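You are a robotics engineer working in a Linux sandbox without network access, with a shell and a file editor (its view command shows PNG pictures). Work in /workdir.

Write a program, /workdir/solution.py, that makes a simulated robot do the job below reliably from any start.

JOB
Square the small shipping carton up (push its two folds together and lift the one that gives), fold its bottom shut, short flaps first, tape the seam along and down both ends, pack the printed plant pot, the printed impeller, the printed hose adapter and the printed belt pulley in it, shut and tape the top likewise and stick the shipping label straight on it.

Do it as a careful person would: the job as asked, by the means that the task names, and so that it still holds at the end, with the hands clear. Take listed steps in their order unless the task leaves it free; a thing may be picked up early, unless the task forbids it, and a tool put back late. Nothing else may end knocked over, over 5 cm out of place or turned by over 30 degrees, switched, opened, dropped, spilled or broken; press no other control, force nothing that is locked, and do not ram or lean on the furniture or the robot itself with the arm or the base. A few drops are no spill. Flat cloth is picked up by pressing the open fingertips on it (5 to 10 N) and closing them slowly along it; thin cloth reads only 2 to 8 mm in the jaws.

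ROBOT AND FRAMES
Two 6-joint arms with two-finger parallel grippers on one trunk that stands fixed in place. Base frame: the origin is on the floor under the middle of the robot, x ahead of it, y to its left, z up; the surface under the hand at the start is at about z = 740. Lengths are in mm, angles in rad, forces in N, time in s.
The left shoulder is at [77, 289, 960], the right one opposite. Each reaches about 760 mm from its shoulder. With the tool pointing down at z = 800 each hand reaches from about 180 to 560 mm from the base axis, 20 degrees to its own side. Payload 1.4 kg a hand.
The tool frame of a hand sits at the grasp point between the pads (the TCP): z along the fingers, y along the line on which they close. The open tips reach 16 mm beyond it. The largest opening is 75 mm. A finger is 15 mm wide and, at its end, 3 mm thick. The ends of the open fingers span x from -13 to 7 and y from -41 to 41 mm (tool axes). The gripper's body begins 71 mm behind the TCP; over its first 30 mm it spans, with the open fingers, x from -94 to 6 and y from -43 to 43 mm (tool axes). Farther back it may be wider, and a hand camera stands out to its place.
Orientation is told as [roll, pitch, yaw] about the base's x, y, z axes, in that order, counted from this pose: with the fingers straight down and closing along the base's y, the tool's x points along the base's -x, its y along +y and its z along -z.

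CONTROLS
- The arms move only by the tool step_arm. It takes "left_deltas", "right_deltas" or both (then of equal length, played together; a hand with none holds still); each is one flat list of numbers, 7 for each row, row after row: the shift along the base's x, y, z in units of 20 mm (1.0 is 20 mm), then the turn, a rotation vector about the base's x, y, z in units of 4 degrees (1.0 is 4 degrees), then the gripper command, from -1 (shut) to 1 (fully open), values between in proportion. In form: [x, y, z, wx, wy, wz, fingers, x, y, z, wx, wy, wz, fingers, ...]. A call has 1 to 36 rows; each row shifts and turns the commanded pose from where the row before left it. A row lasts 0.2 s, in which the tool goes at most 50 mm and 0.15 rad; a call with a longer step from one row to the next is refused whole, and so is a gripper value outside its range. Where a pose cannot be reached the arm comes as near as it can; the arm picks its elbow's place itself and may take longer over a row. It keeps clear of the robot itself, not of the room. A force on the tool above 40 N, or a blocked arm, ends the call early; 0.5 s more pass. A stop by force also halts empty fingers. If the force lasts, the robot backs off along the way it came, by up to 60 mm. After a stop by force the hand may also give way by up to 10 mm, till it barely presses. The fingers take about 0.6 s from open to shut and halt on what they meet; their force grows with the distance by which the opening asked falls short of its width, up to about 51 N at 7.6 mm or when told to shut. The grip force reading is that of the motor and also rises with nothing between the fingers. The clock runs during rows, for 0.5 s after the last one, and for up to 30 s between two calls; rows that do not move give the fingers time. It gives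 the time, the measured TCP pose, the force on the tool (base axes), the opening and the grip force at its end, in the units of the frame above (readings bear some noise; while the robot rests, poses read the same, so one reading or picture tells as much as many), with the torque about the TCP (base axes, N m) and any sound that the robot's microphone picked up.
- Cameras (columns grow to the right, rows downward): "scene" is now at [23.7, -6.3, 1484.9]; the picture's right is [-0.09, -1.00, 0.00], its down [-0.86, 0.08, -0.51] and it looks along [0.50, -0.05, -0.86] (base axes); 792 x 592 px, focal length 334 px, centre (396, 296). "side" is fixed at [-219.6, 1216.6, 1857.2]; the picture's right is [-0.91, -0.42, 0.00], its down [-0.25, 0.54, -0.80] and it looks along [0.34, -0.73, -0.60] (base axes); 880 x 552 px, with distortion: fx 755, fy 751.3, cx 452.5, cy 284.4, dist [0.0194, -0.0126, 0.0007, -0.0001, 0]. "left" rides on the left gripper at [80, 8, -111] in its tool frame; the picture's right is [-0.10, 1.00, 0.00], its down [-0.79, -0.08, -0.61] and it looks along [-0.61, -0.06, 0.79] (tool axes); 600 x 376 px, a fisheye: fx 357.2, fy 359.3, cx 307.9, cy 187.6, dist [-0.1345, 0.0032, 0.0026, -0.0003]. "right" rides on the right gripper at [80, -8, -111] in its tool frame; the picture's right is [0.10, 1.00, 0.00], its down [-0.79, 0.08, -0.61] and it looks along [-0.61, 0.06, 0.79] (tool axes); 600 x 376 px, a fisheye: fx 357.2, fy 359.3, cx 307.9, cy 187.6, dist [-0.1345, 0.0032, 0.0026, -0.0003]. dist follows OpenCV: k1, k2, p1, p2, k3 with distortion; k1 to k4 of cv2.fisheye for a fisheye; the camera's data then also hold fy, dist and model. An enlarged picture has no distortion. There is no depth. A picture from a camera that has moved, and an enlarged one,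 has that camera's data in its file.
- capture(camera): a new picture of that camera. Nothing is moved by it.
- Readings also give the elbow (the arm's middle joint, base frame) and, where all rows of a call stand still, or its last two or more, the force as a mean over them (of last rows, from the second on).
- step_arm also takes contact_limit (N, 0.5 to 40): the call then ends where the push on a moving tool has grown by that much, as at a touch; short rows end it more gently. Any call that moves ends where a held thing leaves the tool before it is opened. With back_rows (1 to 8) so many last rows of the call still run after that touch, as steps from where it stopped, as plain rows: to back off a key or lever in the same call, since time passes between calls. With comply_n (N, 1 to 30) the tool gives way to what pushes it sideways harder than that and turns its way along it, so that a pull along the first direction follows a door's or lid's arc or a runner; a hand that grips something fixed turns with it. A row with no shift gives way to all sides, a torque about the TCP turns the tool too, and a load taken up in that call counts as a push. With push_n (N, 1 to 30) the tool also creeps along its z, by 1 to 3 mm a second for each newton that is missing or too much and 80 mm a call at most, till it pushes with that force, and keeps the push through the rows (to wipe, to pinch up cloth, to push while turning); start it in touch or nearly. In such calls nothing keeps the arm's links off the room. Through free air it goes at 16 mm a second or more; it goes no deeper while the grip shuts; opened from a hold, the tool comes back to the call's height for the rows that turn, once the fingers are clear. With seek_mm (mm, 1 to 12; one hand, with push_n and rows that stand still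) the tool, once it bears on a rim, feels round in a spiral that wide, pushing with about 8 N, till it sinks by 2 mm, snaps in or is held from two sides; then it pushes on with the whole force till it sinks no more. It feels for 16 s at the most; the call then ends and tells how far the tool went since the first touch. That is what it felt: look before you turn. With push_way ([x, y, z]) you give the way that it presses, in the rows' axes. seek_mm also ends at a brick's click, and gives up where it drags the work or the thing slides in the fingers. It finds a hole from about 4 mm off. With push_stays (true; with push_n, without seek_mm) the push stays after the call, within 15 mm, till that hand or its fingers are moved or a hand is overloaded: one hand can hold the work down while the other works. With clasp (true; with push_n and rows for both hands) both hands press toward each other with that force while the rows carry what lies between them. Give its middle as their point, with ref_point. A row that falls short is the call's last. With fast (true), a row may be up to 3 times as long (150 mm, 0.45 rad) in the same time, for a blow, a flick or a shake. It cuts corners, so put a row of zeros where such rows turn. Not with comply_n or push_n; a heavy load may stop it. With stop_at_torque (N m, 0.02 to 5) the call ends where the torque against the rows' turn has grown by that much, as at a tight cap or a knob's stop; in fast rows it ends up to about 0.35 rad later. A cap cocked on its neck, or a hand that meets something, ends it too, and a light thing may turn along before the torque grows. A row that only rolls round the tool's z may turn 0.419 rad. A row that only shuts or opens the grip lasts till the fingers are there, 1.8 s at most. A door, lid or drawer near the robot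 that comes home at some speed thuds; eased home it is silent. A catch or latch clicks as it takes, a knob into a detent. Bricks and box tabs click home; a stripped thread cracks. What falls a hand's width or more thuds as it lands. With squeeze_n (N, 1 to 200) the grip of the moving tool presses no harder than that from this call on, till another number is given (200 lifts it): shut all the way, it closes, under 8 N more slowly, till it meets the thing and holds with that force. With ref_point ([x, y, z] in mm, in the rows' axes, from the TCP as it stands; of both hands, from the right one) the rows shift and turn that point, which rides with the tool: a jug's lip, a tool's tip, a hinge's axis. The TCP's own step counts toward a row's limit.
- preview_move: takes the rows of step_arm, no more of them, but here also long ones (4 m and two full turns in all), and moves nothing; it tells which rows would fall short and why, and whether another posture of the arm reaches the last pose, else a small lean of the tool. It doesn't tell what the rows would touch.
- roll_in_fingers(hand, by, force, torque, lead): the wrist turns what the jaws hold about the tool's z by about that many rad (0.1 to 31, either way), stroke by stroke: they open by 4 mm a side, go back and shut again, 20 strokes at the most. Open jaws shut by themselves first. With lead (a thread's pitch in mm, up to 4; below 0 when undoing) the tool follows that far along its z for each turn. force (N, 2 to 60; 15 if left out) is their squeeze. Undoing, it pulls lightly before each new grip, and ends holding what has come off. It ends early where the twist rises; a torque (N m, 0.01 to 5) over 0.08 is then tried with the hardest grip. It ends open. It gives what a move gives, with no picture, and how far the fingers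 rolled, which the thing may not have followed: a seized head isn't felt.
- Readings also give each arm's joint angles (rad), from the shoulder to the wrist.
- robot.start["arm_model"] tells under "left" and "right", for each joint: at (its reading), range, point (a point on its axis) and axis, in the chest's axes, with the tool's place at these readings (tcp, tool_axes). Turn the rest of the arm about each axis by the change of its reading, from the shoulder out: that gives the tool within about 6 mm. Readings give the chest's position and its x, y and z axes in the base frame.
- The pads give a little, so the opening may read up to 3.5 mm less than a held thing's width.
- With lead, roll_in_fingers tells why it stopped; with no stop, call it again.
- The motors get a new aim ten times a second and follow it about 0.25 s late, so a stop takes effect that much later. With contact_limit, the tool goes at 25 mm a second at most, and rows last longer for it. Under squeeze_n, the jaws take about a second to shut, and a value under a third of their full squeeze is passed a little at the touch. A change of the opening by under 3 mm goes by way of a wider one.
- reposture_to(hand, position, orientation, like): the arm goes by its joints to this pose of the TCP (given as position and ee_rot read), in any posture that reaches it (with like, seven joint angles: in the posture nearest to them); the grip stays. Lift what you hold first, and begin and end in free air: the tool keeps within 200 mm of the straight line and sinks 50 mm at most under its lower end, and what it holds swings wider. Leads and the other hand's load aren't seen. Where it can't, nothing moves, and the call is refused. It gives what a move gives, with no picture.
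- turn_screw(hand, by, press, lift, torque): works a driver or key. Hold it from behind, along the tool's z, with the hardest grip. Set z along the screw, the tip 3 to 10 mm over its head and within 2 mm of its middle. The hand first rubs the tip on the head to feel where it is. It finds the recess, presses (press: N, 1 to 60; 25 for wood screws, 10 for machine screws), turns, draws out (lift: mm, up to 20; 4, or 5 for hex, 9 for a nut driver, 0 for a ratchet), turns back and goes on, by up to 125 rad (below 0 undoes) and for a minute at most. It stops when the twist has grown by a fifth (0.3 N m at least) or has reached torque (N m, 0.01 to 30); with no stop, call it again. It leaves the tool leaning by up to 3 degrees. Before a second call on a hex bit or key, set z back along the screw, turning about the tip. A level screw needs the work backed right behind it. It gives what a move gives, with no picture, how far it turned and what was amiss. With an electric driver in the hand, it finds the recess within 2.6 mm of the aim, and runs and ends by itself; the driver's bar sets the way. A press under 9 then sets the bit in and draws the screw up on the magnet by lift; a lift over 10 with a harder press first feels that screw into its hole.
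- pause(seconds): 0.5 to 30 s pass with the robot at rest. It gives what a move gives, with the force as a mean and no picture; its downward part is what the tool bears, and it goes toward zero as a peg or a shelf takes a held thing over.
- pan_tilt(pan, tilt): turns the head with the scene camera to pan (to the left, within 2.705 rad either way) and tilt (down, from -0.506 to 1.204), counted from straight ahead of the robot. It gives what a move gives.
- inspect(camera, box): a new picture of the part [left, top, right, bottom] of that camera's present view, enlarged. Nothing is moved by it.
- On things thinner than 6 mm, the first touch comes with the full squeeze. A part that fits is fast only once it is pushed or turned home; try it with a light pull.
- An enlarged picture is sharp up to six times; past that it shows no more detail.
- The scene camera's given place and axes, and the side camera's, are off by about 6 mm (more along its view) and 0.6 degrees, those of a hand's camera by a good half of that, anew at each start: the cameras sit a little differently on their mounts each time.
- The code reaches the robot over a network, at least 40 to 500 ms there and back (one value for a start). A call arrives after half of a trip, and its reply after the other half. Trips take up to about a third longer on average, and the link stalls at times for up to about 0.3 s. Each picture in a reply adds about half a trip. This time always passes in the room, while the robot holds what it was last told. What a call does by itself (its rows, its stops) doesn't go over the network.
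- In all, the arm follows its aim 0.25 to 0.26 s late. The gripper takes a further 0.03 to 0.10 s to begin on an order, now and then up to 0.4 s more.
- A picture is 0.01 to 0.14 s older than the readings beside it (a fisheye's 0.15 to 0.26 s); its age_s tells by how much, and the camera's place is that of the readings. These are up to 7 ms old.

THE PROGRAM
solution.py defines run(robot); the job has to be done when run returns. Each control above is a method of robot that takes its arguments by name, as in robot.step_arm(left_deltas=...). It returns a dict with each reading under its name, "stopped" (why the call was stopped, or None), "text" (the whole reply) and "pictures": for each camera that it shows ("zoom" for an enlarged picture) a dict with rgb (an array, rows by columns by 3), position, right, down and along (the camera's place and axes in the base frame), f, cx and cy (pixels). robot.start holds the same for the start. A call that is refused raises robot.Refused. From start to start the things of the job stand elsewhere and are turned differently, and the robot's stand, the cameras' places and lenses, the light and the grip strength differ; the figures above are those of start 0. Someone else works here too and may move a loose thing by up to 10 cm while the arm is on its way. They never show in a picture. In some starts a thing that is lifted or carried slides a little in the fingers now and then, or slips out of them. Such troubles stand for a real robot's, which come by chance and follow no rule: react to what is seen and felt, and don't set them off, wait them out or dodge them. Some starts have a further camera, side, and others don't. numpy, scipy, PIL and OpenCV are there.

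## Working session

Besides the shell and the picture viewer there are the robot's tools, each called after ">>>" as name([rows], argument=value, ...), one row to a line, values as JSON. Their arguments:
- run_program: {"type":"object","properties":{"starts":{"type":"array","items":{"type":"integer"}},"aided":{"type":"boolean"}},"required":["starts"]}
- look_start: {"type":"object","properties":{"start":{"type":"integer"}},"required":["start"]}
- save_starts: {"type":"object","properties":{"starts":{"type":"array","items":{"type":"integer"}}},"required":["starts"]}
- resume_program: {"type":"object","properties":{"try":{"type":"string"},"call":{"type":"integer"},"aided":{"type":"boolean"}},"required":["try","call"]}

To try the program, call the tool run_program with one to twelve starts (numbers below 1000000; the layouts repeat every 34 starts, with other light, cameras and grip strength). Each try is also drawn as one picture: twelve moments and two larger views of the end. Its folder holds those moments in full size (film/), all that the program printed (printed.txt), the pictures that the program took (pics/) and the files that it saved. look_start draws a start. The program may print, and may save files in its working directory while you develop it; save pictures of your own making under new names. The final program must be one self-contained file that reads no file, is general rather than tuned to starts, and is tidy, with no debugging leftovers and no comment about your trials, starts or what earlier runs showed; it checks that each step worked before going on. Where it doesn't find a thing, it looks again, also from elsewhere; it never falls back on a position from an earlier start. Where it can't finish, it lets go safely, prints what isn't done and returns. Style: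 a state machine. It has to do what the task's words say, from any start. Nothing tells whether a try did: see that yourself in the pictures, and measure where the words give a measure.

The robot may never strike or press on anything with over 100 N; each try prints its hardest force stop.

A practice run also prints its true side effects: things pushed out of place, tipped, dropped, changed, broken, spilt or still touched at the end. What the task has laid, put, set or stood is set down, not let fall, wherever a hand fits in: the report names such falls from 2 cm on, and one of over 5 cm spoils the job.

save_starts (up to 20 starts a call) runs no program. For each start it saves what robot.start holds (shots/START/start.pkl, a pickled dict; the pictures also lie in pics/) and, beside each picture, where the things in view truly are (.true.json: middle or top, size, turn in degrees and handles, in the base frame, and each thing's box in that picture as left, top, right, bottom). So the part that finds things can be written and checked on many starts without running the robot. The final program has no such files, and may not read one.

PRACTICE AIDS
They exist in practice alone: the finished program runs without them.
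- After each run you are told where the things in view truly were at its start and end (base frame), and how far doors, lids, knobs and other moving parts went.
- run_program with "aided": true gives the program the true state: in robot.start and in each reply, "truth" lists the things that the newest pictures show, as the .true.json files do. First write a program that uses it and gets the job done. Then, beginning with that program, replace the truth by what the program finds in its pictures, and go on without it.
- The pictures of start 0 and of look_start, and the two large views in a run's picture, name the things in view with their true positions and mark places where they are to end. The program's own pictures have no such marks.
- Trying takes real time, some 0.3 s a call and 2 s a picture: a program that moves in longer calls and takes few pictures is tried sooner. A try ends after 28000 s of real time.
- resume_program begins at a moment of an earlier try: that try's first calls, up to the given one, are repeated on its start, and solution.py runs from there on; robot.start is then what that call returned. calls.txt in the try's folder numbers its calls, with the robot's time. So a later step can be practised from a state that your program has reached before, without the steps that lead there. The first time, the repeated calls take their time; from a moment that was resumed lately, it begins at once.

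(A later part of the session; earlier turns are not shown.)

```bash
cd /workdir && ls && wc -l src/*.py && cat lg sm mk && ls runs | tail -5
```

```text
__pycache__
dev
lg
lt
mk
pics
runs
shots
sm
solution.py
src
start0
view
   155 src/00_geometry.py
   127 src/10_things.py
   391 src/20_vision.py
   300 src/30_arms.py
   190 src/40_poses.py
   186 src/50_plan.py
   792 src/60_job.py
  2141 total
#!/bin/bash
# lg run_number [start] [from pattern]
for d in /workdir/runs/$1_*${2}; do echo "=== $d"; grep -v '^  File\|^    \s*[~^a-zJ]' $d/log.txt | sed -n "/${3:-.}/,\$p" | cut -c1-190; done
#!/bin/bash
# sm run...   one-line-per-state summary
for r in "$@"; do for d in /workdir/runs/${r}_*; do echo "=== $(basename $d): $(grep -o '^== [a-zA-Z_]*' $d/log.txt | cut -c4- | sed 's/fold_short_flaps/S/;s/fold_long_flaps/L/;s/make_room/mr/;s/survey/sv/;s/turn_over/to/;s/stand_up/su/;s/fetch_gun/fg/;s/check_tape/ct/;s/spread_flaps/sp/;s/return_gun/rg/;s/fetch_label/fl/;s/stick_label/sl/;s/smooth_label/sm/;s/recover/!/' | tr '\n' ' ')"
awk '/^#[0-9]/{n=$1} /^## |Error|stopped in/{print "    " n, substr($0,1,150)}' $d/log.txt | head -${N:-7}; done; done
#!/bin/bash
# mk [stop_state] [patch code]   dev build;   mk final   plain build
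cd /workdir
if [ "$1" = final ]; then cat src/*.py > solution.py; else
(cat src/*.py; echo; echo "_STOP='$1'"; echo "_PATCH='''$2 '''"; echo "_JOBLINE=$(grep -n '    def run(self)' src/60_job.py | cut -d: -f1)"; cat dev/harness.py) > solution.py; fi
python3 -m py_compile solution.py && python3 -m pyflakes solution.py 2>/dev/null | grep -v '_R\b' | head; date +%T
067_start22
067_start3
067_start5
067_start6
067_start9
```

```bash
cd /workdir && cat src/00_geometry.py src/10_things.py
```

```text
"""Make up a shipping carton, pack four printed parts in it, seal it and label it.

The job is a state machine (class Job). Each state looks before it acts, checks its result and names the next state.
Lengths are in mm and forces in N; angles are in degrees, except joint angles and the robot's own readings.
"""
import math
from collections import Counter, namedtuple
from contextlib import suppress

import cv2
import numpy as np
from scipy.optimize import least_squares, minimize
from scipy.spatial.transform import Rotation

X, Y, Z = np.eye(3)
HANDS = ("left", "right")
SIDE = {"left": 1, "right": -1}
OTHER = {"left": "right", "right": "left"}
TABLE = 740.0


class Trouble(Exception):
    """A step did not work; the state machine may try it again."""


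# ---------------------------------------------------------------- geometry

def vec(*values):
    return np.array(values[0] if len(values) == 1 else values, float)


def norm(v):
    return math.sqrt(float(np.dot(v, v)))


def unit(v):
    return vec(v) / norm(v)


def level(v):
    return vec(v[0], v[1], 0)


def cross(a, b):
    return vec(a[1] * b[2] - a[2] * b[1], a[2] * b[0] - a[0] * b[2], a[0] * b[1] - a[1] * b[0])


def sin(angle):
    return math.sin(math.radians(angle))


def cos(angle):
    return math.cos(math.radians(angle))


def wrap(angle, period=360):
    return (angle + period / 2) % period - period / 2


def heading(angle):
    return vec(cos(angle), sin(angle), 0)


def azimuth(v):
    return math.degrees(math.atan2(v[1], v[0]))


def rot(axis, angle):
    x, y, z = unit(axis)
    k = vec([0, -z, y], [z, 0, -x], [-y, x, 0])
    return np.eye(3) + sin(angle) * k + (1 - cos(angle)) * k @ k


def turn_between(a, b):
    """The rotation vector, in degrees, that turns axes a into axes b."""
    return np.degrees(Rotation.from_matrix(b @ a.T).as_rotvec())


def axes(z, x):
    """Right-handed axes with the given z, and x as near to the given one as can be."""
    z = unit(z)
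    x = unit(x - z * (x @ z))
    return np.column_stack([x, cross(z, x), z])


def leaning(way, tilt):
    """The direction that is tilted from straight down towards a level way."""
    return sin(tilt) * way - cos(tilt) * Z


def steps(start, end, most):
    """Evenly spaced values after start, up to end, at most so far apart."""
    return np.linspace(start, end, max(1, math.ceil(abs(end - start) / most)) + 1)[1:]


def corners(low, high):
    return vec([(x, y, z) for x in (low[0], high[0]) for y in (low[1], high[1]) for z in (low[2], high[2])])


def ring(x, y, z, radius, count=20):
    angles = np.linspace(0, 2 * math.pi, count, endpoint=False)
    return np.column_stack([x + radius * np.cos(angles), y + radius * np.sin(angles), np.full(count, z)])


def drum(x, y, radius, bottom, top):
    return np.vstack([ring(x, y, bottom, radius), ring(x, y, top, radius)])


def beads(a, b, radius, count):
    """A row of spheres (x, y, z, radius) from a to b."""
    return np.column_stack([np.linspace(a, b, count), np.full(count, radius)])


class Spot(namedtuple("Spot", "x y yaw")):
    """A place and a heading on the table."""

    @property
    def origin(self):
        return vec(self.x, self.y, TABLE)

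    @property
    def axes(self):
        c, s = cos(self.yaw), sin(self.yaw)
        return vec([c, -s, 0], [s, c, 0], [0, 0, 1])

    @property
    def along(self):
        return heading(self.yaw)

    @property
    def across(self):
        """Square to the right of the heading: away from the robot, for a carton whose seam runs to the left."""
        return heading(self.yaw - 90)

    def at(self, along=0, across=0, height=0):
        return self.origin + along * self.along + across * self.across + height * Z

    def put(self, points):
        """Points (or spheres) of a thing's own frame, x along the heading and z up from the table, in the base frame."""
        placed = np.array(points, float)
        placed[..., :3] = self.origin + placed[..., :3] @ self.axes.T
        return placed

    def towards(self, other, share):
        return Spot(self.x + share * (other.x - self.x), self.y + share * (other.y - self.y),
                    self.yaw + share * wrap(other.yaw - self.yaw))

    def turned(self, angle, about):
        return Spot(*(about + rot(Z, angle) @ (self.origin - about))[:2], self.yaw + angle)

    def off(self, other):
        """The distance and the angle to another spot."""
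        return math.hypot(other.x - self.x, other.y - self.y), abs(wrap(other.yaw - self.yaw))


# ---------------------------------------------------------------- the shapes of things, each in its own frame

class Box:
    """An obstacle: a box between two corners, in the frame of a spot, optionally leaning back."""

    def __init__(self, spot, low, high, lean=0):
        self.axes = spot.axes @ rot(Y, lean)
        self.centre = spot.origin + self.axes @ (vec(low) + vec(high)) / 2
        self.half = (vec(high) - vec(low)) / 2

    def corners(self):
        return self.centre + corners(-self.half, self.half) @ self.axes.T


def clearance(spheres, boxes):
    """The least distance between the spheres and the boxes; negative where they overlap."""
    if not boxes:
        return 999.0
    local = (spheres[:, :3] - vec([b.centre for b in boxes])[:, None]) @ vec([b.axes for b in boxes])
    out = np.abs(local) - vec([b.half for b in boxes])[:, None]
    distance = np.sqrt((np.maximum(out, 0) ** 2).sum(2)) + np.minimum(out.max(2), 0)
    return float((distance - spheres[:, 3]).min())


def separation(a, b):
    """The least distance between two sets of spheres."""
    return float((np.sqrt(((a[:, None, :3] - b[:, :3]) ** 2).sum(2)) - a[:, None, 3] - b[:, 3]).min())


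ORIGIN = Spot(0, 0, 0)
PLATE_BACK, PLATE_FRONT, PLATE_SIDE, PLATE_TOP = -72.6, 153.7, 408.2, 893.0
TRUNK = [Box(ORIGIN, (PLATE_BACK, -PLATE_SIDE, 85), (PLATE_FRONT, PLATE_SIDE, PLATE_TOP - TABLE)),
         Box(ORIGIN, (-70, -30, 0), (-10, 30, 700)), Box(ORIGIN, (-70, -70, 690), (50, 70, 850))]

# A part is a stack of drums (radius, bottom, top); it is gripped with the fingertips at grip height.
Part = namedtuple("Part", "name colour hand drums grip")
POT = Part("plant pot", "purple", "left", ((20.5, 0, 8), (23, 8, 17), (25.5, 17, 40), (24, 40, 48)), 22)
IMPELLER = Part("impeller", "red", "left", ((27, 0, 4), (25, 4, 20), (8, 20, 26)), 3)
ADAPTER = Part("hose adapter", "green", "right", ((22.5, 0, 18), (25, 18, 22), (16, 22, 38)), 6)
PULLEY = Part("belt pulley", "yellow", "right", ((23, 0, 22),), 6)
PARTS = (IMPELLER, PULLEY, ADAPTER, POT)


def part_size(part):
    return max(d[0] for d in part.drums), part.drums[-1][2]


def part_box(part, spot):
    radius, height = part_size(part)
    return Box(spot, (-radius, -radius, 0), (radius, radius, height))


# The tape gun lies on its side, x towards its roller; its own frame has z = 0 in the middle of the tape's width.
GUN_HALF = 29.0
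GUN_ROLL = drum(33, 11, 51, -23, 26)
GUN_HANDLE = corners((-149, -26, -16), (-25, -8, 13))
GUN_ROLLER = drum(140, -49, 11, -24, 24)
ROLLER = vec(142, -51, 0)
GUN_TAPE = np.vstack([drum(142, -51, 12, -23, 24), drum(66, 20, 8, -23, 24)])
GUN_SPHERES = np.vstack([beads((-138, -17, 0), (-30, -17, 0), 18, 6), np.c_[ring(33, 11, 0, 24, 6), np.full(6, 34)],
                         [(100, -22, 0, 28), (140, -47, -14, 16), (140, -47, 14, 16)]])


def gun_boxes(spot):
    return [Box(spot, (-153, -30, 0), (-20, -4, 48)), Box(spot, (-22, -47, 0), (90, 63, 60)),
            Box(spot, (90, -63, 0), (154, -5, 58))]


# The feeder's x points to the label's free end.
FEEDER = corners((-59, -60, 0), (59, 60, 75))
LABEL_LENGTH, LABEL_WIDTH, LABEL_HEIGHT, LABEL_AHEAD = 114.0, 76.0, 75.0, 26.0
LABEL = corners((-LABEL_LENGTH / 2, -LABEL_WIDTH / 2, 0), (LABEL_LENGTH / 2, LABEL_WIDTH / 2, 0))

# The instruction board leans back along its x; it is known by its brown pictures (to the left, up, radius).
BOARD_LEAN = 25
BOARD_PICTURES = ((148, 226, 28), (50, 228, 32), (-48, 228, 30), (-147, 228, 33), (148, 140, 35), (50, 142, 38),
                  (-49, 132, 34), (100, 52, 39), (-99, 50, 42))


def board_pictures(spot, grown=0):
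    return [spot.put(ring(up, left, 0, radius + grown)[:, ::-1] @ rot(Y, BOARD_LEAN).T) for left, up, radius in BOARD_PICTURES]


def board_box(spot):
    return Box(spot, (0, -212, 0), (90, 212, 300), BOARD_LEAN)


# The carton's x runs along its seam. Flat, its spot is the middle of the lower long wall.
END, FLANK, WALL, FLAP = 113.0, 77.0, 104.0, 75.0
TUBE = WALL / 2 + FLAP
UPSIDE_DOWN, UPRIGHT = 181.0, 108.0       # the height of the shut upper face, standing on the open flaps or on the bottom
FLAT_LOW, FLAT_HIGH, FLAT_SLOT = vec(-261, -TUBE, 0), vec(111, TUBE, 11), -42.0


def lying_shape(skew):
    """The carton on its long wall, with the end walls at an angle: 0 is flat and 90 is square."""
    top = vec(-150 * cos(skew), 0, max(150 * sin(skew) + 3, 11))
    low = corners((-END + 1, -TUBE, 0), (END - 1, TUBE, 0))[::2]
    return np.vstack([low, low + top])


def standing_shape(top, flaps=()):
    """The walls, and the upper flaps (left, right, near, far) folded in by their angles."""
    bodies = [corners((-END, -FLANK, 0), (END, FLANK, top - 3))]
    for angle, out, hinge, width in zip(flaps, (X, -X, Y, -Y), (END - 3, END - 3, FLANK, FLANK), (71, 71, 110, 110)):
        edge = hinge * out + (top - 4) * Z + width * np.outer((1, -1), cross(Z, out))
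        bodies.append(np.vstack([edge, edge + FLAP * (cos(angle) * Z - sin(angle) * out)]))
    return bodies


def room_boxes(bench):
    """The walls, the door beside the bench, and the next job's things beyond the yellow line."""
    return [Box(bench, (-900, -1200, -200), (700, -1010, 900)), Box(bench, (-900, -1200, -200), (-80, -905, 900)),
            Box(bench, (630, -1200, -200), (800, 900, 900)), Box(bench, (70, 40, 0), (300, 150, 45)),
            Box(bench, (50, 150, 0), (330, 700, 95)), Box(Spot(*bench.at(370, -220)[:2], bench.yaw), (0, -215, 0), (90, 215, 300), BOARD_LEAN)]


def table_box(bench):
    return Box(bench, (0, -1010, -40), (630, 900, 0))


def cloud(spot, low, high):
    """Points, as spheres of no size, that fill the lower and the upper face of a box."""
    x, y = (np.linspace(a, b, math.ceil((b - a) / 38) + 1) for a, b in zip(low[:2], high[:2]))
    return spot.put(np.stack(np.meshgrid(x, y, (low[2], high[2]), [0.]), -1).reshape(-1, 4))
```

```bash
cd /workdir && cat src/20_vision.py
```

```text
# ---------------------------------------------------------------- pictures

# Colours after white balance: hue from, hue to, saturation from, to, brightness from, to (the table's is 1).
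COLOURS = {"purple": (245, 295, .3, 1, .08, 2), "red": (345, 12, .42, 1, .12, 2), "green": (95, 160, .3, 1, .08, 2),
           "yellow": (38, 58, .5, 1, .2, 2), "orange": (18, 37, .56, 1, .15, 2), "brown": (18, 44, .2, .56, .12, 1.6),
           "card": (18, 44, .2, 1, .1, 1.8), "pink": (345, 18, .15, .42, .12, 2),
           "black": (0, 360, 0, 1, 0, .22), "slate": (0, 360, 0, .3, 0, .55),
           "grey": (0, 360, 0, .14, .42, 2), "paper": (0, 360, 0, .17, .6, 2),
           "tan": (18, 52, .1, 1, .1, 1.8), "navy": (195, 255, .1, .55, .08, .8)}


class View:
    """A picture with its camera; mount is the camera's small error in place (mm) and turn (degrees), in its own axes."""

    def __init__(self, picture, mount=np.zeros(6), white=None):
        given = np.column_stack([picture[k] for k in ("right", "down", "along")])
        self.position = vec(picture["position"]) + given @ mount[:3]
        self.axes = given @ Rotation.from_rotvec(np.radians(mount[3:])).as_matrix()
        self.focal = vec(picture["f"], picture.get("fy", picture["f"]))
        self.centre = vec(picture["cx"], picture["cy"]) - .5
        self.rgb = np.asarray(picture["rgb"], np.float32)
        self.size = self.rgb.shape[:2]
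        self.white = white
        self.seen = np.ones(self.size, np.uint8)
        self.hsv = None

    def pixels(self, points):
        local = (points - self.position) @ self.axes
        return self.centre + self.focal * local[..., :2] / np.maximum(local[..., 2:], 1)

    def on_level(self, pixels, z):
        slopes = (np.asarray(pixels, float) - self.centre) / self.focal
        rays = slopes @ self.axes[:, :2].T + self.axes[:, 2]
        return self.position + rays * (z - self.position[2]) / rays[..., 2:]

    def sample(self, image, points):
        """The image's values where the points (rows by columns by 3) show; NaN outside of it."""
        at = self.pixels(points).astype(np.float32)
        return cv2.remap(np.asarray(image, np.float32), at[..., 0], at[..., 1], cv2.INTER_LINEAR, borderValue=(np.nan,) * 3)

    def find_white(self):
        """The table's colour: the middle one of the bright, colourless pixels that show the table's level."""
        grid = np.stack(np.meshgrid(np.arange(200., 750, 8), np.arange(-450., 450, 8), [TABLE]), -1)[:, :, 0]
        colours = self.sample(self.rgb, grid).reshape(-1, 3)
        colours = colours[np.isfinite(colours).all(1)]
        plain = colours[colours.min(1) > .72 * colours.max(1)]
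        if len(plain) < 20:
            return np.full(3, 140, np.float32)
        return np.median(plain[plain.sum(1) > .6 * np.percentile(plain.sum(1), 85)], 0)

    def colour(self, *names):
        if self.hsv is None:
            white = self.find_white() if self.white is None else self.white
            self.hsv = cv2.split(cv2.cvtColor(cv2.GaussianBlur(self.rgb, (0, 0), .7) / white, cv2.COLOR_RGB2HSV))
        hue, saturation, value = self.hsv
        mask = np.zeros(self.size, bool)
        for h0, h1, s0, s1, v0, v1 in (COLOURS[name] for name in names):
            mask |= ((hue - h0) % 360 <= (h1 - h0 if h1 > h0 else h1 + 360 - h0)) & (saturation >= s0) & (saturation <= s1) \
                & (value >= v0) & (value <= v1)
        return mask

    def silhouette(self, bodies):
        """The mask of some convex bodies, each given by its points."""
        mask = np.zeros(self.size, np.uint8)
        for body in bodies:
            hull = cv2.convexHull(np.clip(self.pixels(body) * 16, -1e6, 1e6).astype(np.int32))
            cv2.fillConvexPoly(mask, hull, 1, cv2.LINE_8, 4)
        return mask

    def hide(self, bodies):
        self.seen[self.silhouette(bodies) > 0] = 0

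    def hide_spheres(self, spheres, grown=10):
        depths = (spheres[:, :3] - self.position) @ self.axes[:, 2]
        for (u, v), depth, radius in zip(self.pixels(spheres[:, :3]), depths, spheres[:, 3]):
            if depth > 60 and abs(u) + abs(v) < 1e4:
                stretch = math.hypot(1, norm((vec(u, v) - self.centre) / self.focal))
                cv2.circle(self.seen, (int(u), int(v)), int((radius + grown) * stretch * self.focal[0] / depth), 0, -1)

    def evidence(self, mask, neutral=None):
        """+1 where the mask is set, -1 where it is not, and 0 where nothing can be told."""
        votes = np.where(mask, 1, -1).astype(np.float32) * self.seen
        return votes if neutral is None else votes * (mask | ~neutral)

    def blobs(self, mask, z, least_area):
        """The middles of the mask's patches on a level, largest first."""
        _, _, stats, middles = cv2.connectedComponentsWithStats((mask & (self.seen > 0)).astype(np.uint8))
        found = []
        for area, middle in sorted(zip(stats[1:, 4], map(tuple, middles[1:])), reverse=True)[:30]:
            point = self.on_level(middle, z)
            if area * (norm(point - self.position) / self.focal[0]) ** 2 > least_area:
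                found.append(point)
        return found


class Match:
    """Fits a model to a picture. The model gives, for its parameters, a list of convex bodies for each evidence."""

    def __init__(self, view, model, *evidences):
        self.view, self.model, self.evidences = view, model, evidences

    def score(self, values):
        return sum(cv2.mean(evidence, mask)[0] * cv2.countNonZero(mask)
                   for evidence, mask in zip(self.evidences, map(self.view.silhouette, self.model(values))))

    def best(self, guesses, step):
        values = vec(max(guesses, key=self.score))
        for scale in (1, .3):
            simplex = np.vstack([values, values + np.diag(vec(step) * scale)])
            values = minimize(lambda v: -self.score(v), values, method="Nelder-Mead",
                              options=dict(initial_simplex=simplex, xatol=.2, fatol=2, maxfev=70 * len(values))).x
        return values

    def quality(self, values):
        """The share of the model's visible silhouette that has the right colour; 0 where little of it shows."""
        masks = [self.view.silhouette(bodies) > 0 for bodies in self.model(values)]
        votes = np.concatenate([evidence[mask] for evidence, mask in zip(self.evidences, masks)])
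        return float((votes > 0).sum() / max(np.count_nonzero(votes), .35 * len(votes), 1))

    def spill(self, values):
        """The share of a rim round the silhouette that has the model's colour too."""
        mask = self.view.silhouette(self.model(values)[0])
        width = max(3, int(.2 * math.sqrt(mask.sum())))
        rim = cv2.dilate(mask, np.ones((2 * width + 1,) * 2, np.uint8)) > cv2.dilate(mask, np.ones((3, 3), np.uint8))
        return float((self.evidences[0][rim] > 0).mean()) if rim.any() else 1.0


def find_mount(pictures):
    """The head camera's error, from where the edges of the robot's own dark plate show."""
    rim = [(PLATE_FRONT, PLATE_SIDE, PLATE_TOP), (PLATE_FRONT, -PLATE_SIDE, PLATE_TOP),
           (PLATE_BACK, -PLATE_SIDE, PLATE_TOP), (PLATE_BACK, PLATE_SIDE, PLATE_TOP)]
    points = np.vstack([np.linspace(a, b, 34)[1:-1] for a, b in zip(rim, rim[1:] + rim[:1])])
    outward = np.repeat([X, -Y, -X, Y], 32, 0)
    cameras = [{**picture, "rgb": np.zeros((1, 1, 3))} for picture in pictures]
    mount = np.zeros(6)
    for reach, noise in ((28, 4), (10, 1.5), (5, .8)):
        edges = []
        for picture in pictures:
            view = View(picture, mount)
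            lines = points[:, None] + np.arange(-reach - 4, reach + 4.1, .5)[:, None] * outward[:, None]
            red = cv2.GaussianBlur(view.sample(view.rgb[..., 0], lines), (9, 1), 1.5)
            brighter = np.nan_to_num((red[:, 8:] - red[:, :-8]) / (red[:, :-8] + 25)) > .3
            good = np.isfinite(red).all(1) & brighter.any(1)
            at = np.nan_to_num((red[:, 5:-3] - red[:, 3:-5]) * brighter).argmax(1) + 4
            edges.append((good, view.pixels(lines[np.arange(len(at)), at])[good]))

        def misfit(trial):
            gaps = [((View(camera, trial).on_level(pixels, PLATE_TOP) - points[good]) * outward[good]).sum(1)
                    for camera, (good, pixels) in zip(cameras, edges)]
            return np.concatenate(gaps + [trial / vec(4, 4, 8, .4, .4, .4)])

        mount = least_squares(misfit, mount, loss="cauchy", f_scale=noise).x
    return mount


def find_bench(view):
    """The spot where the yellow line meets the table's front edge, with x along the line."""
    grid = np.stack(np.meshgrid(np.arange(150., 1150, 2), np.arange(-700., 900, 2), [TABLE]), -1)[:, :, 0]
    yellow = (np.nan_to_num(view.sample(view.colour("yellow"), grid)) > .4).astype(np.uint8)
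    lines = cv2.HoughLines(yellow, 1, math.pi / 360, 90)
    if lines is None:
        return None
    offset, angle = lines[0, 0]
    rows, columns = np.nonzero(yellow)
    on_line = np.abs(columns * math.cos(angle) + rows * math.sin(angle) - offset) < 7
    dx, dy, x, y = cv2.fitLine(grid[rows[on_line], columns[on_line], :2].astype(np.float32), cv2.DIST_HUBER, 0, .01, .01)[:, 0]
    line = Spot(float(x), float(y), wrap(azimuth((dx, dy)), 180))
    ahead = np.arange(-700., 0, 1)
    strip = line.put(np.stack(np.meshgrid(ahead, np.arange(-750., 0, 10), [0.]), -1)[:, :, 0])
    grey = np.nan_to_num(view.sample(view.colour("grey"), strip)) > .5
    grey &= strip[..., 0] > view.on_level(view.pixels(vec(PLATE_FRONT, 0, PLATE_TOP)), TABLE)[0]
    first = [ahead[row.argmax()] for row in cv2.erode(grey.astype(np.uint8), np.ones((1, 7), np.uint8)) if row.any()]
    if len(first) < 10:
        return None
    return Spot(*line.at(np.percentile(first, 30) - 6)[:2], line.yaw)


def work_top(bench, height=0):
    """The part of the table on which the job's things stand."""
    return bench.put(corners((3, -1010, 0), (620, 75, height)))


def find_gun(view, bench):
    inside = view.silhouette([work_top(bench)]) > 0
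    roll = view.evidence(view.colour("orange", "red") & inside, view.colour("black"))
    handle, roller = view.evidence(view.colour("red") & inside), view.evidence(view.colour("black", "tan"))

    def model(v):
        return [[Spot(*v).put(body + GUN_HALF * Z)] for body in (GUN_ROLL, GUN_HANDLE, GUN_ROLLER)]

    match = Match(view, model, roll, handle, roller)
    for middle in view.blobs(view.colour("orange") & inside, TABLE + 35, 3000)[:3]:
        guesses = [(*(middle + shift * X - rot(Z, yaw) @ vec(33, 11, 0))[:2], yaw) for yaw in range(-180, 180, 8) for shift in (0, 20)]
        values = match.best(guesses, (8, 8, 4))
        if match.quality(values) > .75:
            return Spot(*values)
    return None


def refine_gun(view, gun, height=None):
    """The gun's spot as a hand's camera sees it, on a table of that height, or None where it is not about there."""
    def model(v):
        return [[Spot(*v).put(body + (GUN_HALF + (height or 0)) * Z)] for body in (GUN_ROLL, GUN_HANDLE)]

    hand = view.colour("black", "slate")
    match = Match(view, model, view.evidence(view.colour("card", "red"), hand), view.evidence(view.colour("red"), hand))
    values = match.best([(gun.x + x, gun.y + y, gun.yaw) for x in (-12, 0, 12) for y in (-12, 0, 12)], (6, 6, 3))
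    return Spot(*values) if match.quality(values) > .6 else None


def refine_grip(view, tool, grip):
    """How the gun leans sideways in a hand, from where its roll and its tape show, or None where they do not."""
    def model(v):
        turn = tool.axes @ (rot(Y, v[0]) @ rot(Z, v[1]) @ grip.axes).T
        return [[tool.position + (body - grip.position) @ turn.T for body in (GUN_ROLL, GUN_TAPE)]]

    view.seen[:] = 1
    match = Match(view, model, view.evidence(view.colour("orange", "red"), view.colour("black", "slate", "brown", "pink")))
    values = match.best([(lean, pitch) for lean in (-6, 0, 6) for pitch in (-6, 0, 6)], (3, 3))
    return grip._replace(axes=rot(Y, values[0]) @ grip.axes) if match.quality(values) > .8 else None


def part_match(view, part, mask):
    """A part's model: its place, and optionally how high it seems to stand."""
    drums = [drum(0, 0, *d) for d in part.drums]
    return Match(view, lambda v: [[body + (v[0], v[1], TABLE + sum(v[2:])) for body in drums]], view.evidence(mask, view.colour("black")))


def find_part(view, part, bench):
    mask = view.colour(part.colour) & (view.silhouette([work_top(bench)]) > 0)
    match = part_match(view, part, mask)
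    width = int(28 * view.focal[0] / (view.position[2] - TABLE)) | 1
    found = []
    for middle in view.blobs(cv2.blur(mask.astype(np.float32), (width, width)) > .6, TABLE + part_size(part)[1] / 2, 20)[:6]:
        values = match.best([middle[:2]], (6, 6))
        found.append((match.quality(values) - match.spill(values), *values))
    return Spot(*max(found)[1:], 0) if found and max(found)[0] > .6 else None


def refine_part(view, part, spot, height=None):
    """A part's spot as a hand's camera sees it, or None where it is not about there.

    How far off it is follows from its size and from the table's height, which may have been felt.
    """
    match = part_match(view, part, view.colour(part.colour))
    values = match.best([(spot.x + x, spot.y + y, z) for x in range(-30, 31, 15) for y in range(-30, 31, 15) for z in (-8, 8, 24)], (6, 6, 6))
    if match.quality(values) < .85 or match.spill(values) > .15:
        return None
    ray = values + (TABLE + part_size(part)[1] / 2) * Z - view.position
    height, doubt = (0, 9) if height is None else (height, 4)
    stretch = ray[2] * (height - values[2]) / (ray[2] ** 2 + (doubt / .035) ** 2)
    return Spot(*(values + stretch * ray)[:2], 0)


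def find_board(view, bench):
    match = Match(view, lambda v: [board_pictures(Spot(*v))], view.evidence(view.colour("tan")))
    guesses = [(*bench.at(ahead, right)[:2], bench.yaw) for ahead in range(240, 540, 25) for right in range(250, 700, 25)]
    values = match.best(guesses, (15, 15, 5))
    return Spot(*values) if match.quality(values) > .6 else None


def find_flat(view, bench):
    """The flat carton; the slots between the flaps of its upper layer tell which way round it lies."""
    brown = view.colour("brown")
    match = Match(view, lambda v: [[Spot(*v).put(corners(FLAT_LOW, FLAT_HIGH))]], view.evidence(brown, view.colour("black")))
    middle_offset = (FLAT_LOW[0] + FLAT_HIGH[0]) / 2
    solid = cv2.morphologyEx(brown.astype(np.uint8), cv2.MORPH_CLOSE, np.ones((7, 7), np.uint8))
    solid = cv2.morphologyEx(solid, cv2.MORPH_OPEN, np.ones((9, 9), np.uint8)) > 0
    for middle in view.blobs(solid & (view.silhouette([work_top(bench)]) > 0), TABLE + 10, 15000)[:2]:
        guesses = [(*(middle + shift * X - middle_offset * heading(yaw))[:2], yaw) for yaw in range(0, 180, 6) for shift in (-15, 10)]
        values = match.best(guesses, (10, 10, 4))
        if match.quality(values) > .93 and match.spill(values) < .2:
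            one = Spot(*values)
            other = Spot(*one.at(2 * middle_offset)[:2], wrap(one.yaw + 180))
            slots = vec([[(FLAT_SLOT + dx, side * y, 10) for dx in range(-8, 9)] for y in range(62, 118, 5) for side in (1, -1)])
            return min(one, other, key=lambda spot: np.nanmean(view.sample(view.hsv[2], spot.put(slots)).min(1)))
    return None


def find_label(view, bench):
    """The label on its dark feeder: its middle, with x towards its free end."""
    dark = view.colour("navy", "black") & (view.silhouette([work_top(bench, 80)]) > 0) & (view.seen > 0)
    speck = np.ones((int(view.focal[0] / 220) | 1,) * 2, np.uint8)
    dark = cv2.morphologyEx(dark.astype(np.uint8), cv2.MORPH_OPEN, speck)
    patches = cv2.findContours(cv2.morphologyEx(dark, cv2.MORPH_CLOSE, speck, iterations=3), cv2.RETR_EXTERNAL, cv2.CHAIN_APPROX_SIMPLE)[0]
    paper = cv2.morphologyEx((view.hsv[2] > .8).astype(np.uint8), cv2.MORPH_CLOSE, speck, iterations=3) > 0
    label = LABEL + vec(LABEL_AHEAD, 0, LABEL_HEIGHT)
    for hull in sorted(map(cv2.convexHull, patches), key=cv2.contourArea, reverse=True)[:4]:
        feeder = cv2.fillConvexPoly(np.zeros(view.size, np.uint8), hull, 1) > 0
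        match = Match(view, lambda v: [[Spot(*v).put(FEEDER)], [Spot(*v).put(label)]], view.evidence(feeder), view.evidence(paper))
        for middle in view.blobs(feeder, TABLE + 40, 12000):
            values = match.best([(*middle[:2], yaw) for yaw in range(-180, 180, 8)], (8, 8, 5))
            if match.quality(values) > .85 and match.spill(values) < .1:
                return Spot(*Spot(*values).at(LABEL_AHEAD)[:2], wrap(values[2]))
    return None


def refine_label(view, carton, label, height=1, dip=0):
    """The label's spot, seen against the carton's top, or None where it is not about there.

    Its free end is so high over that top; from there it dips by an angle and sags further.
    """
    def model(v):
        angles = dip + (v[3] * vec(0, .4, .75, .95, 1) if dip else np.zeros(5))
        line = (LABEL_LENGTH / 2, 0, UPRIGHT + height) + np.cumsum([0 * X] + [leaning(-X, 90 - angle) for angle in angles], 0) * LABEL_LENGTH / 5
        edges = Spot(*v[:3]).put(line[:, None] + LABEL_WIDTH / 2 * vec(Y, -Y))
        return [[np.vstack(pair) for pair in zip(edges, edges[1:])]]

    view.seen = view.silhouette([carton.put(corners((4 - END, 4 - FLANK, UPRIGHT), (END - 4, FLANK - 4, UPRIGHT)))])
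    match = Match(view, model, view.evidence(view.colour("paper"), view.colour("black", "slate", "grey")))
    values = match.best([(label.x + x, label.y + y, label.yaw, 15) for x in (-20, 0, 20) for y in (-20, 0, 20)], (6, 6, 5, 8))
    return Spot(*values[:3]) if match.quality(values) > .8 else None


def fit_carton(view, guess, shape, extra=(), reach=0):
    """Fits shape(*extra) to the picture near a guess; gives its spot, the extra values and the fit's quality."""
    match = Match(view, lambda v: [[Spot(*v[:3]).put(body) for body in shape(*v[3:])]], view.evidence(view.colour("card"), view.colour("black")))
    shifts = np.arange(-reach, reach + 1, 25)
    guesses = [(guess.x + x, guess.y + y, guess.yaw + yaw, *extra) for x in shifts for y in shifts for yaw in ((-20, 0, 20) if reach else (0,))]
    values = match.best(guesses, (8, 8, 4) + (8,) * len(extra))
    return Spot(*values[:3]), values[3:], match.quality(values) - match.spill(values)


def find_posture(view, guess, depth, height):
    """About where the squared carton is, and which way up, by where its dark inside or its tape shows."""
    spot, _, quality = fit_carton(view, guess, lambda: [corners((-END, -depth / 2, 0), (END, depth / 2, height))], (), 100)
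    top = view.silhouette([spot.put(corners((-95, -65, height), (95, 65, height)))]) & view.seen > 0
    near = view.silhouette([spot.put(corners((-95, depth / 2, 20), (95, depth / 2, 150)))]) & view.seen > 0
    if quality < .6 or min(top.sum(), near.sum()) < 100:
        raise Trouble("the carton was not found")
    _, saturation, value = view.hsv
    if np.percentile(value[top], 12) < .55 * np.percentile(value[top], 90):
        return spot, "open"
    stripes = [np.percentile(saturation[face], 88) - np.percentile(saturation[face], 25) for face in (top, near)]
    return spot, "upside down" if stripes[0] > .11 else "backwards" if stripes[1] > .11 else "lying"


def taped_share(view, carton, top):
    """The share of the seam on which the deeper colour of the tape shows."""
    view.colour()
    lines = [[(along, across, top - 3) for along in range(-95, 96, 5)] for across in (-54, 0, 54)]
    near, seam, far = np.nan_to_num(view.sample(view.hsv[1], carton.put(lines)))
    return float((seam > np.median([near, far]) + .1).mean())


class Eyes:
    """The head's camera, corrected by its mount's error, and the hands' cameras."""

    def __init__(self, robot, arms):
        self.robot, self.arms = robot, arms
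        self.mount, self.white, self.camera = np.zeros(6), None, None

    def picture(self, pan, tilt):
        self.arms.note(self.robot.pan_tilt(pan=pan, tilt=tilt))
        picture = self.robot.capture(camera="scene")["pictures"]["scene"]
        self.camera = View(picture)
        return picture

    def calibrate(self):
        pictures = [self.picture(0, tilt) for tilt in (1.2, 1.05)]
        self.mount = find_mount(pictures)
        self.white = View(pictures[-1], self.mount).find_white()
        return self.view(pictures[-1])

    def view(self, picture):
        view = View(picture, self.mount, self.white)
        for hand in HANDS:
            view.hide_spheres(self.arms.spheres(hand))
        return view

    def overview(self):
        return self.view(self.robot.capture(camera="scene")["pictures"]["scene"])

    def close_up(self, point, half):
        """An enlarged picture that reaches so many mm to either side of a point."""
        rows, columns = self.camera.size
        wide = min(half * self.camera.focal[0] / ((point - self.camera.position) @ self.camera.axes[:, 2]), columns / 2)
        reach = vec(wide, wide * rows / columns)
        middle = np.clip(self.camera.pixels(point), reach, vec(columns, rows) - reach)
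        box = [int(v) for v in (*(middle - reach), *(middle + reach))]
        return self.view(self.robot.inspect(camera="scene", box=box)["pictures"]["zoom"])

    def from_hand(self, hand):
        self.arms.pause(.5)
        view = View(self.robot.inspect(camera=hand, box=[60, 38, 540, 338])["pictures"]["zoom"])
        colours = view.rgb[::4, ::4].reshape(-1, 3)
        plain = colours[(colours.min(1) > .72 * colours.max(1)) & (colours.max(1) > 70)]
        view.white = np.median(plain, 0) if len(plain) > 200 else self.white
        return view
```

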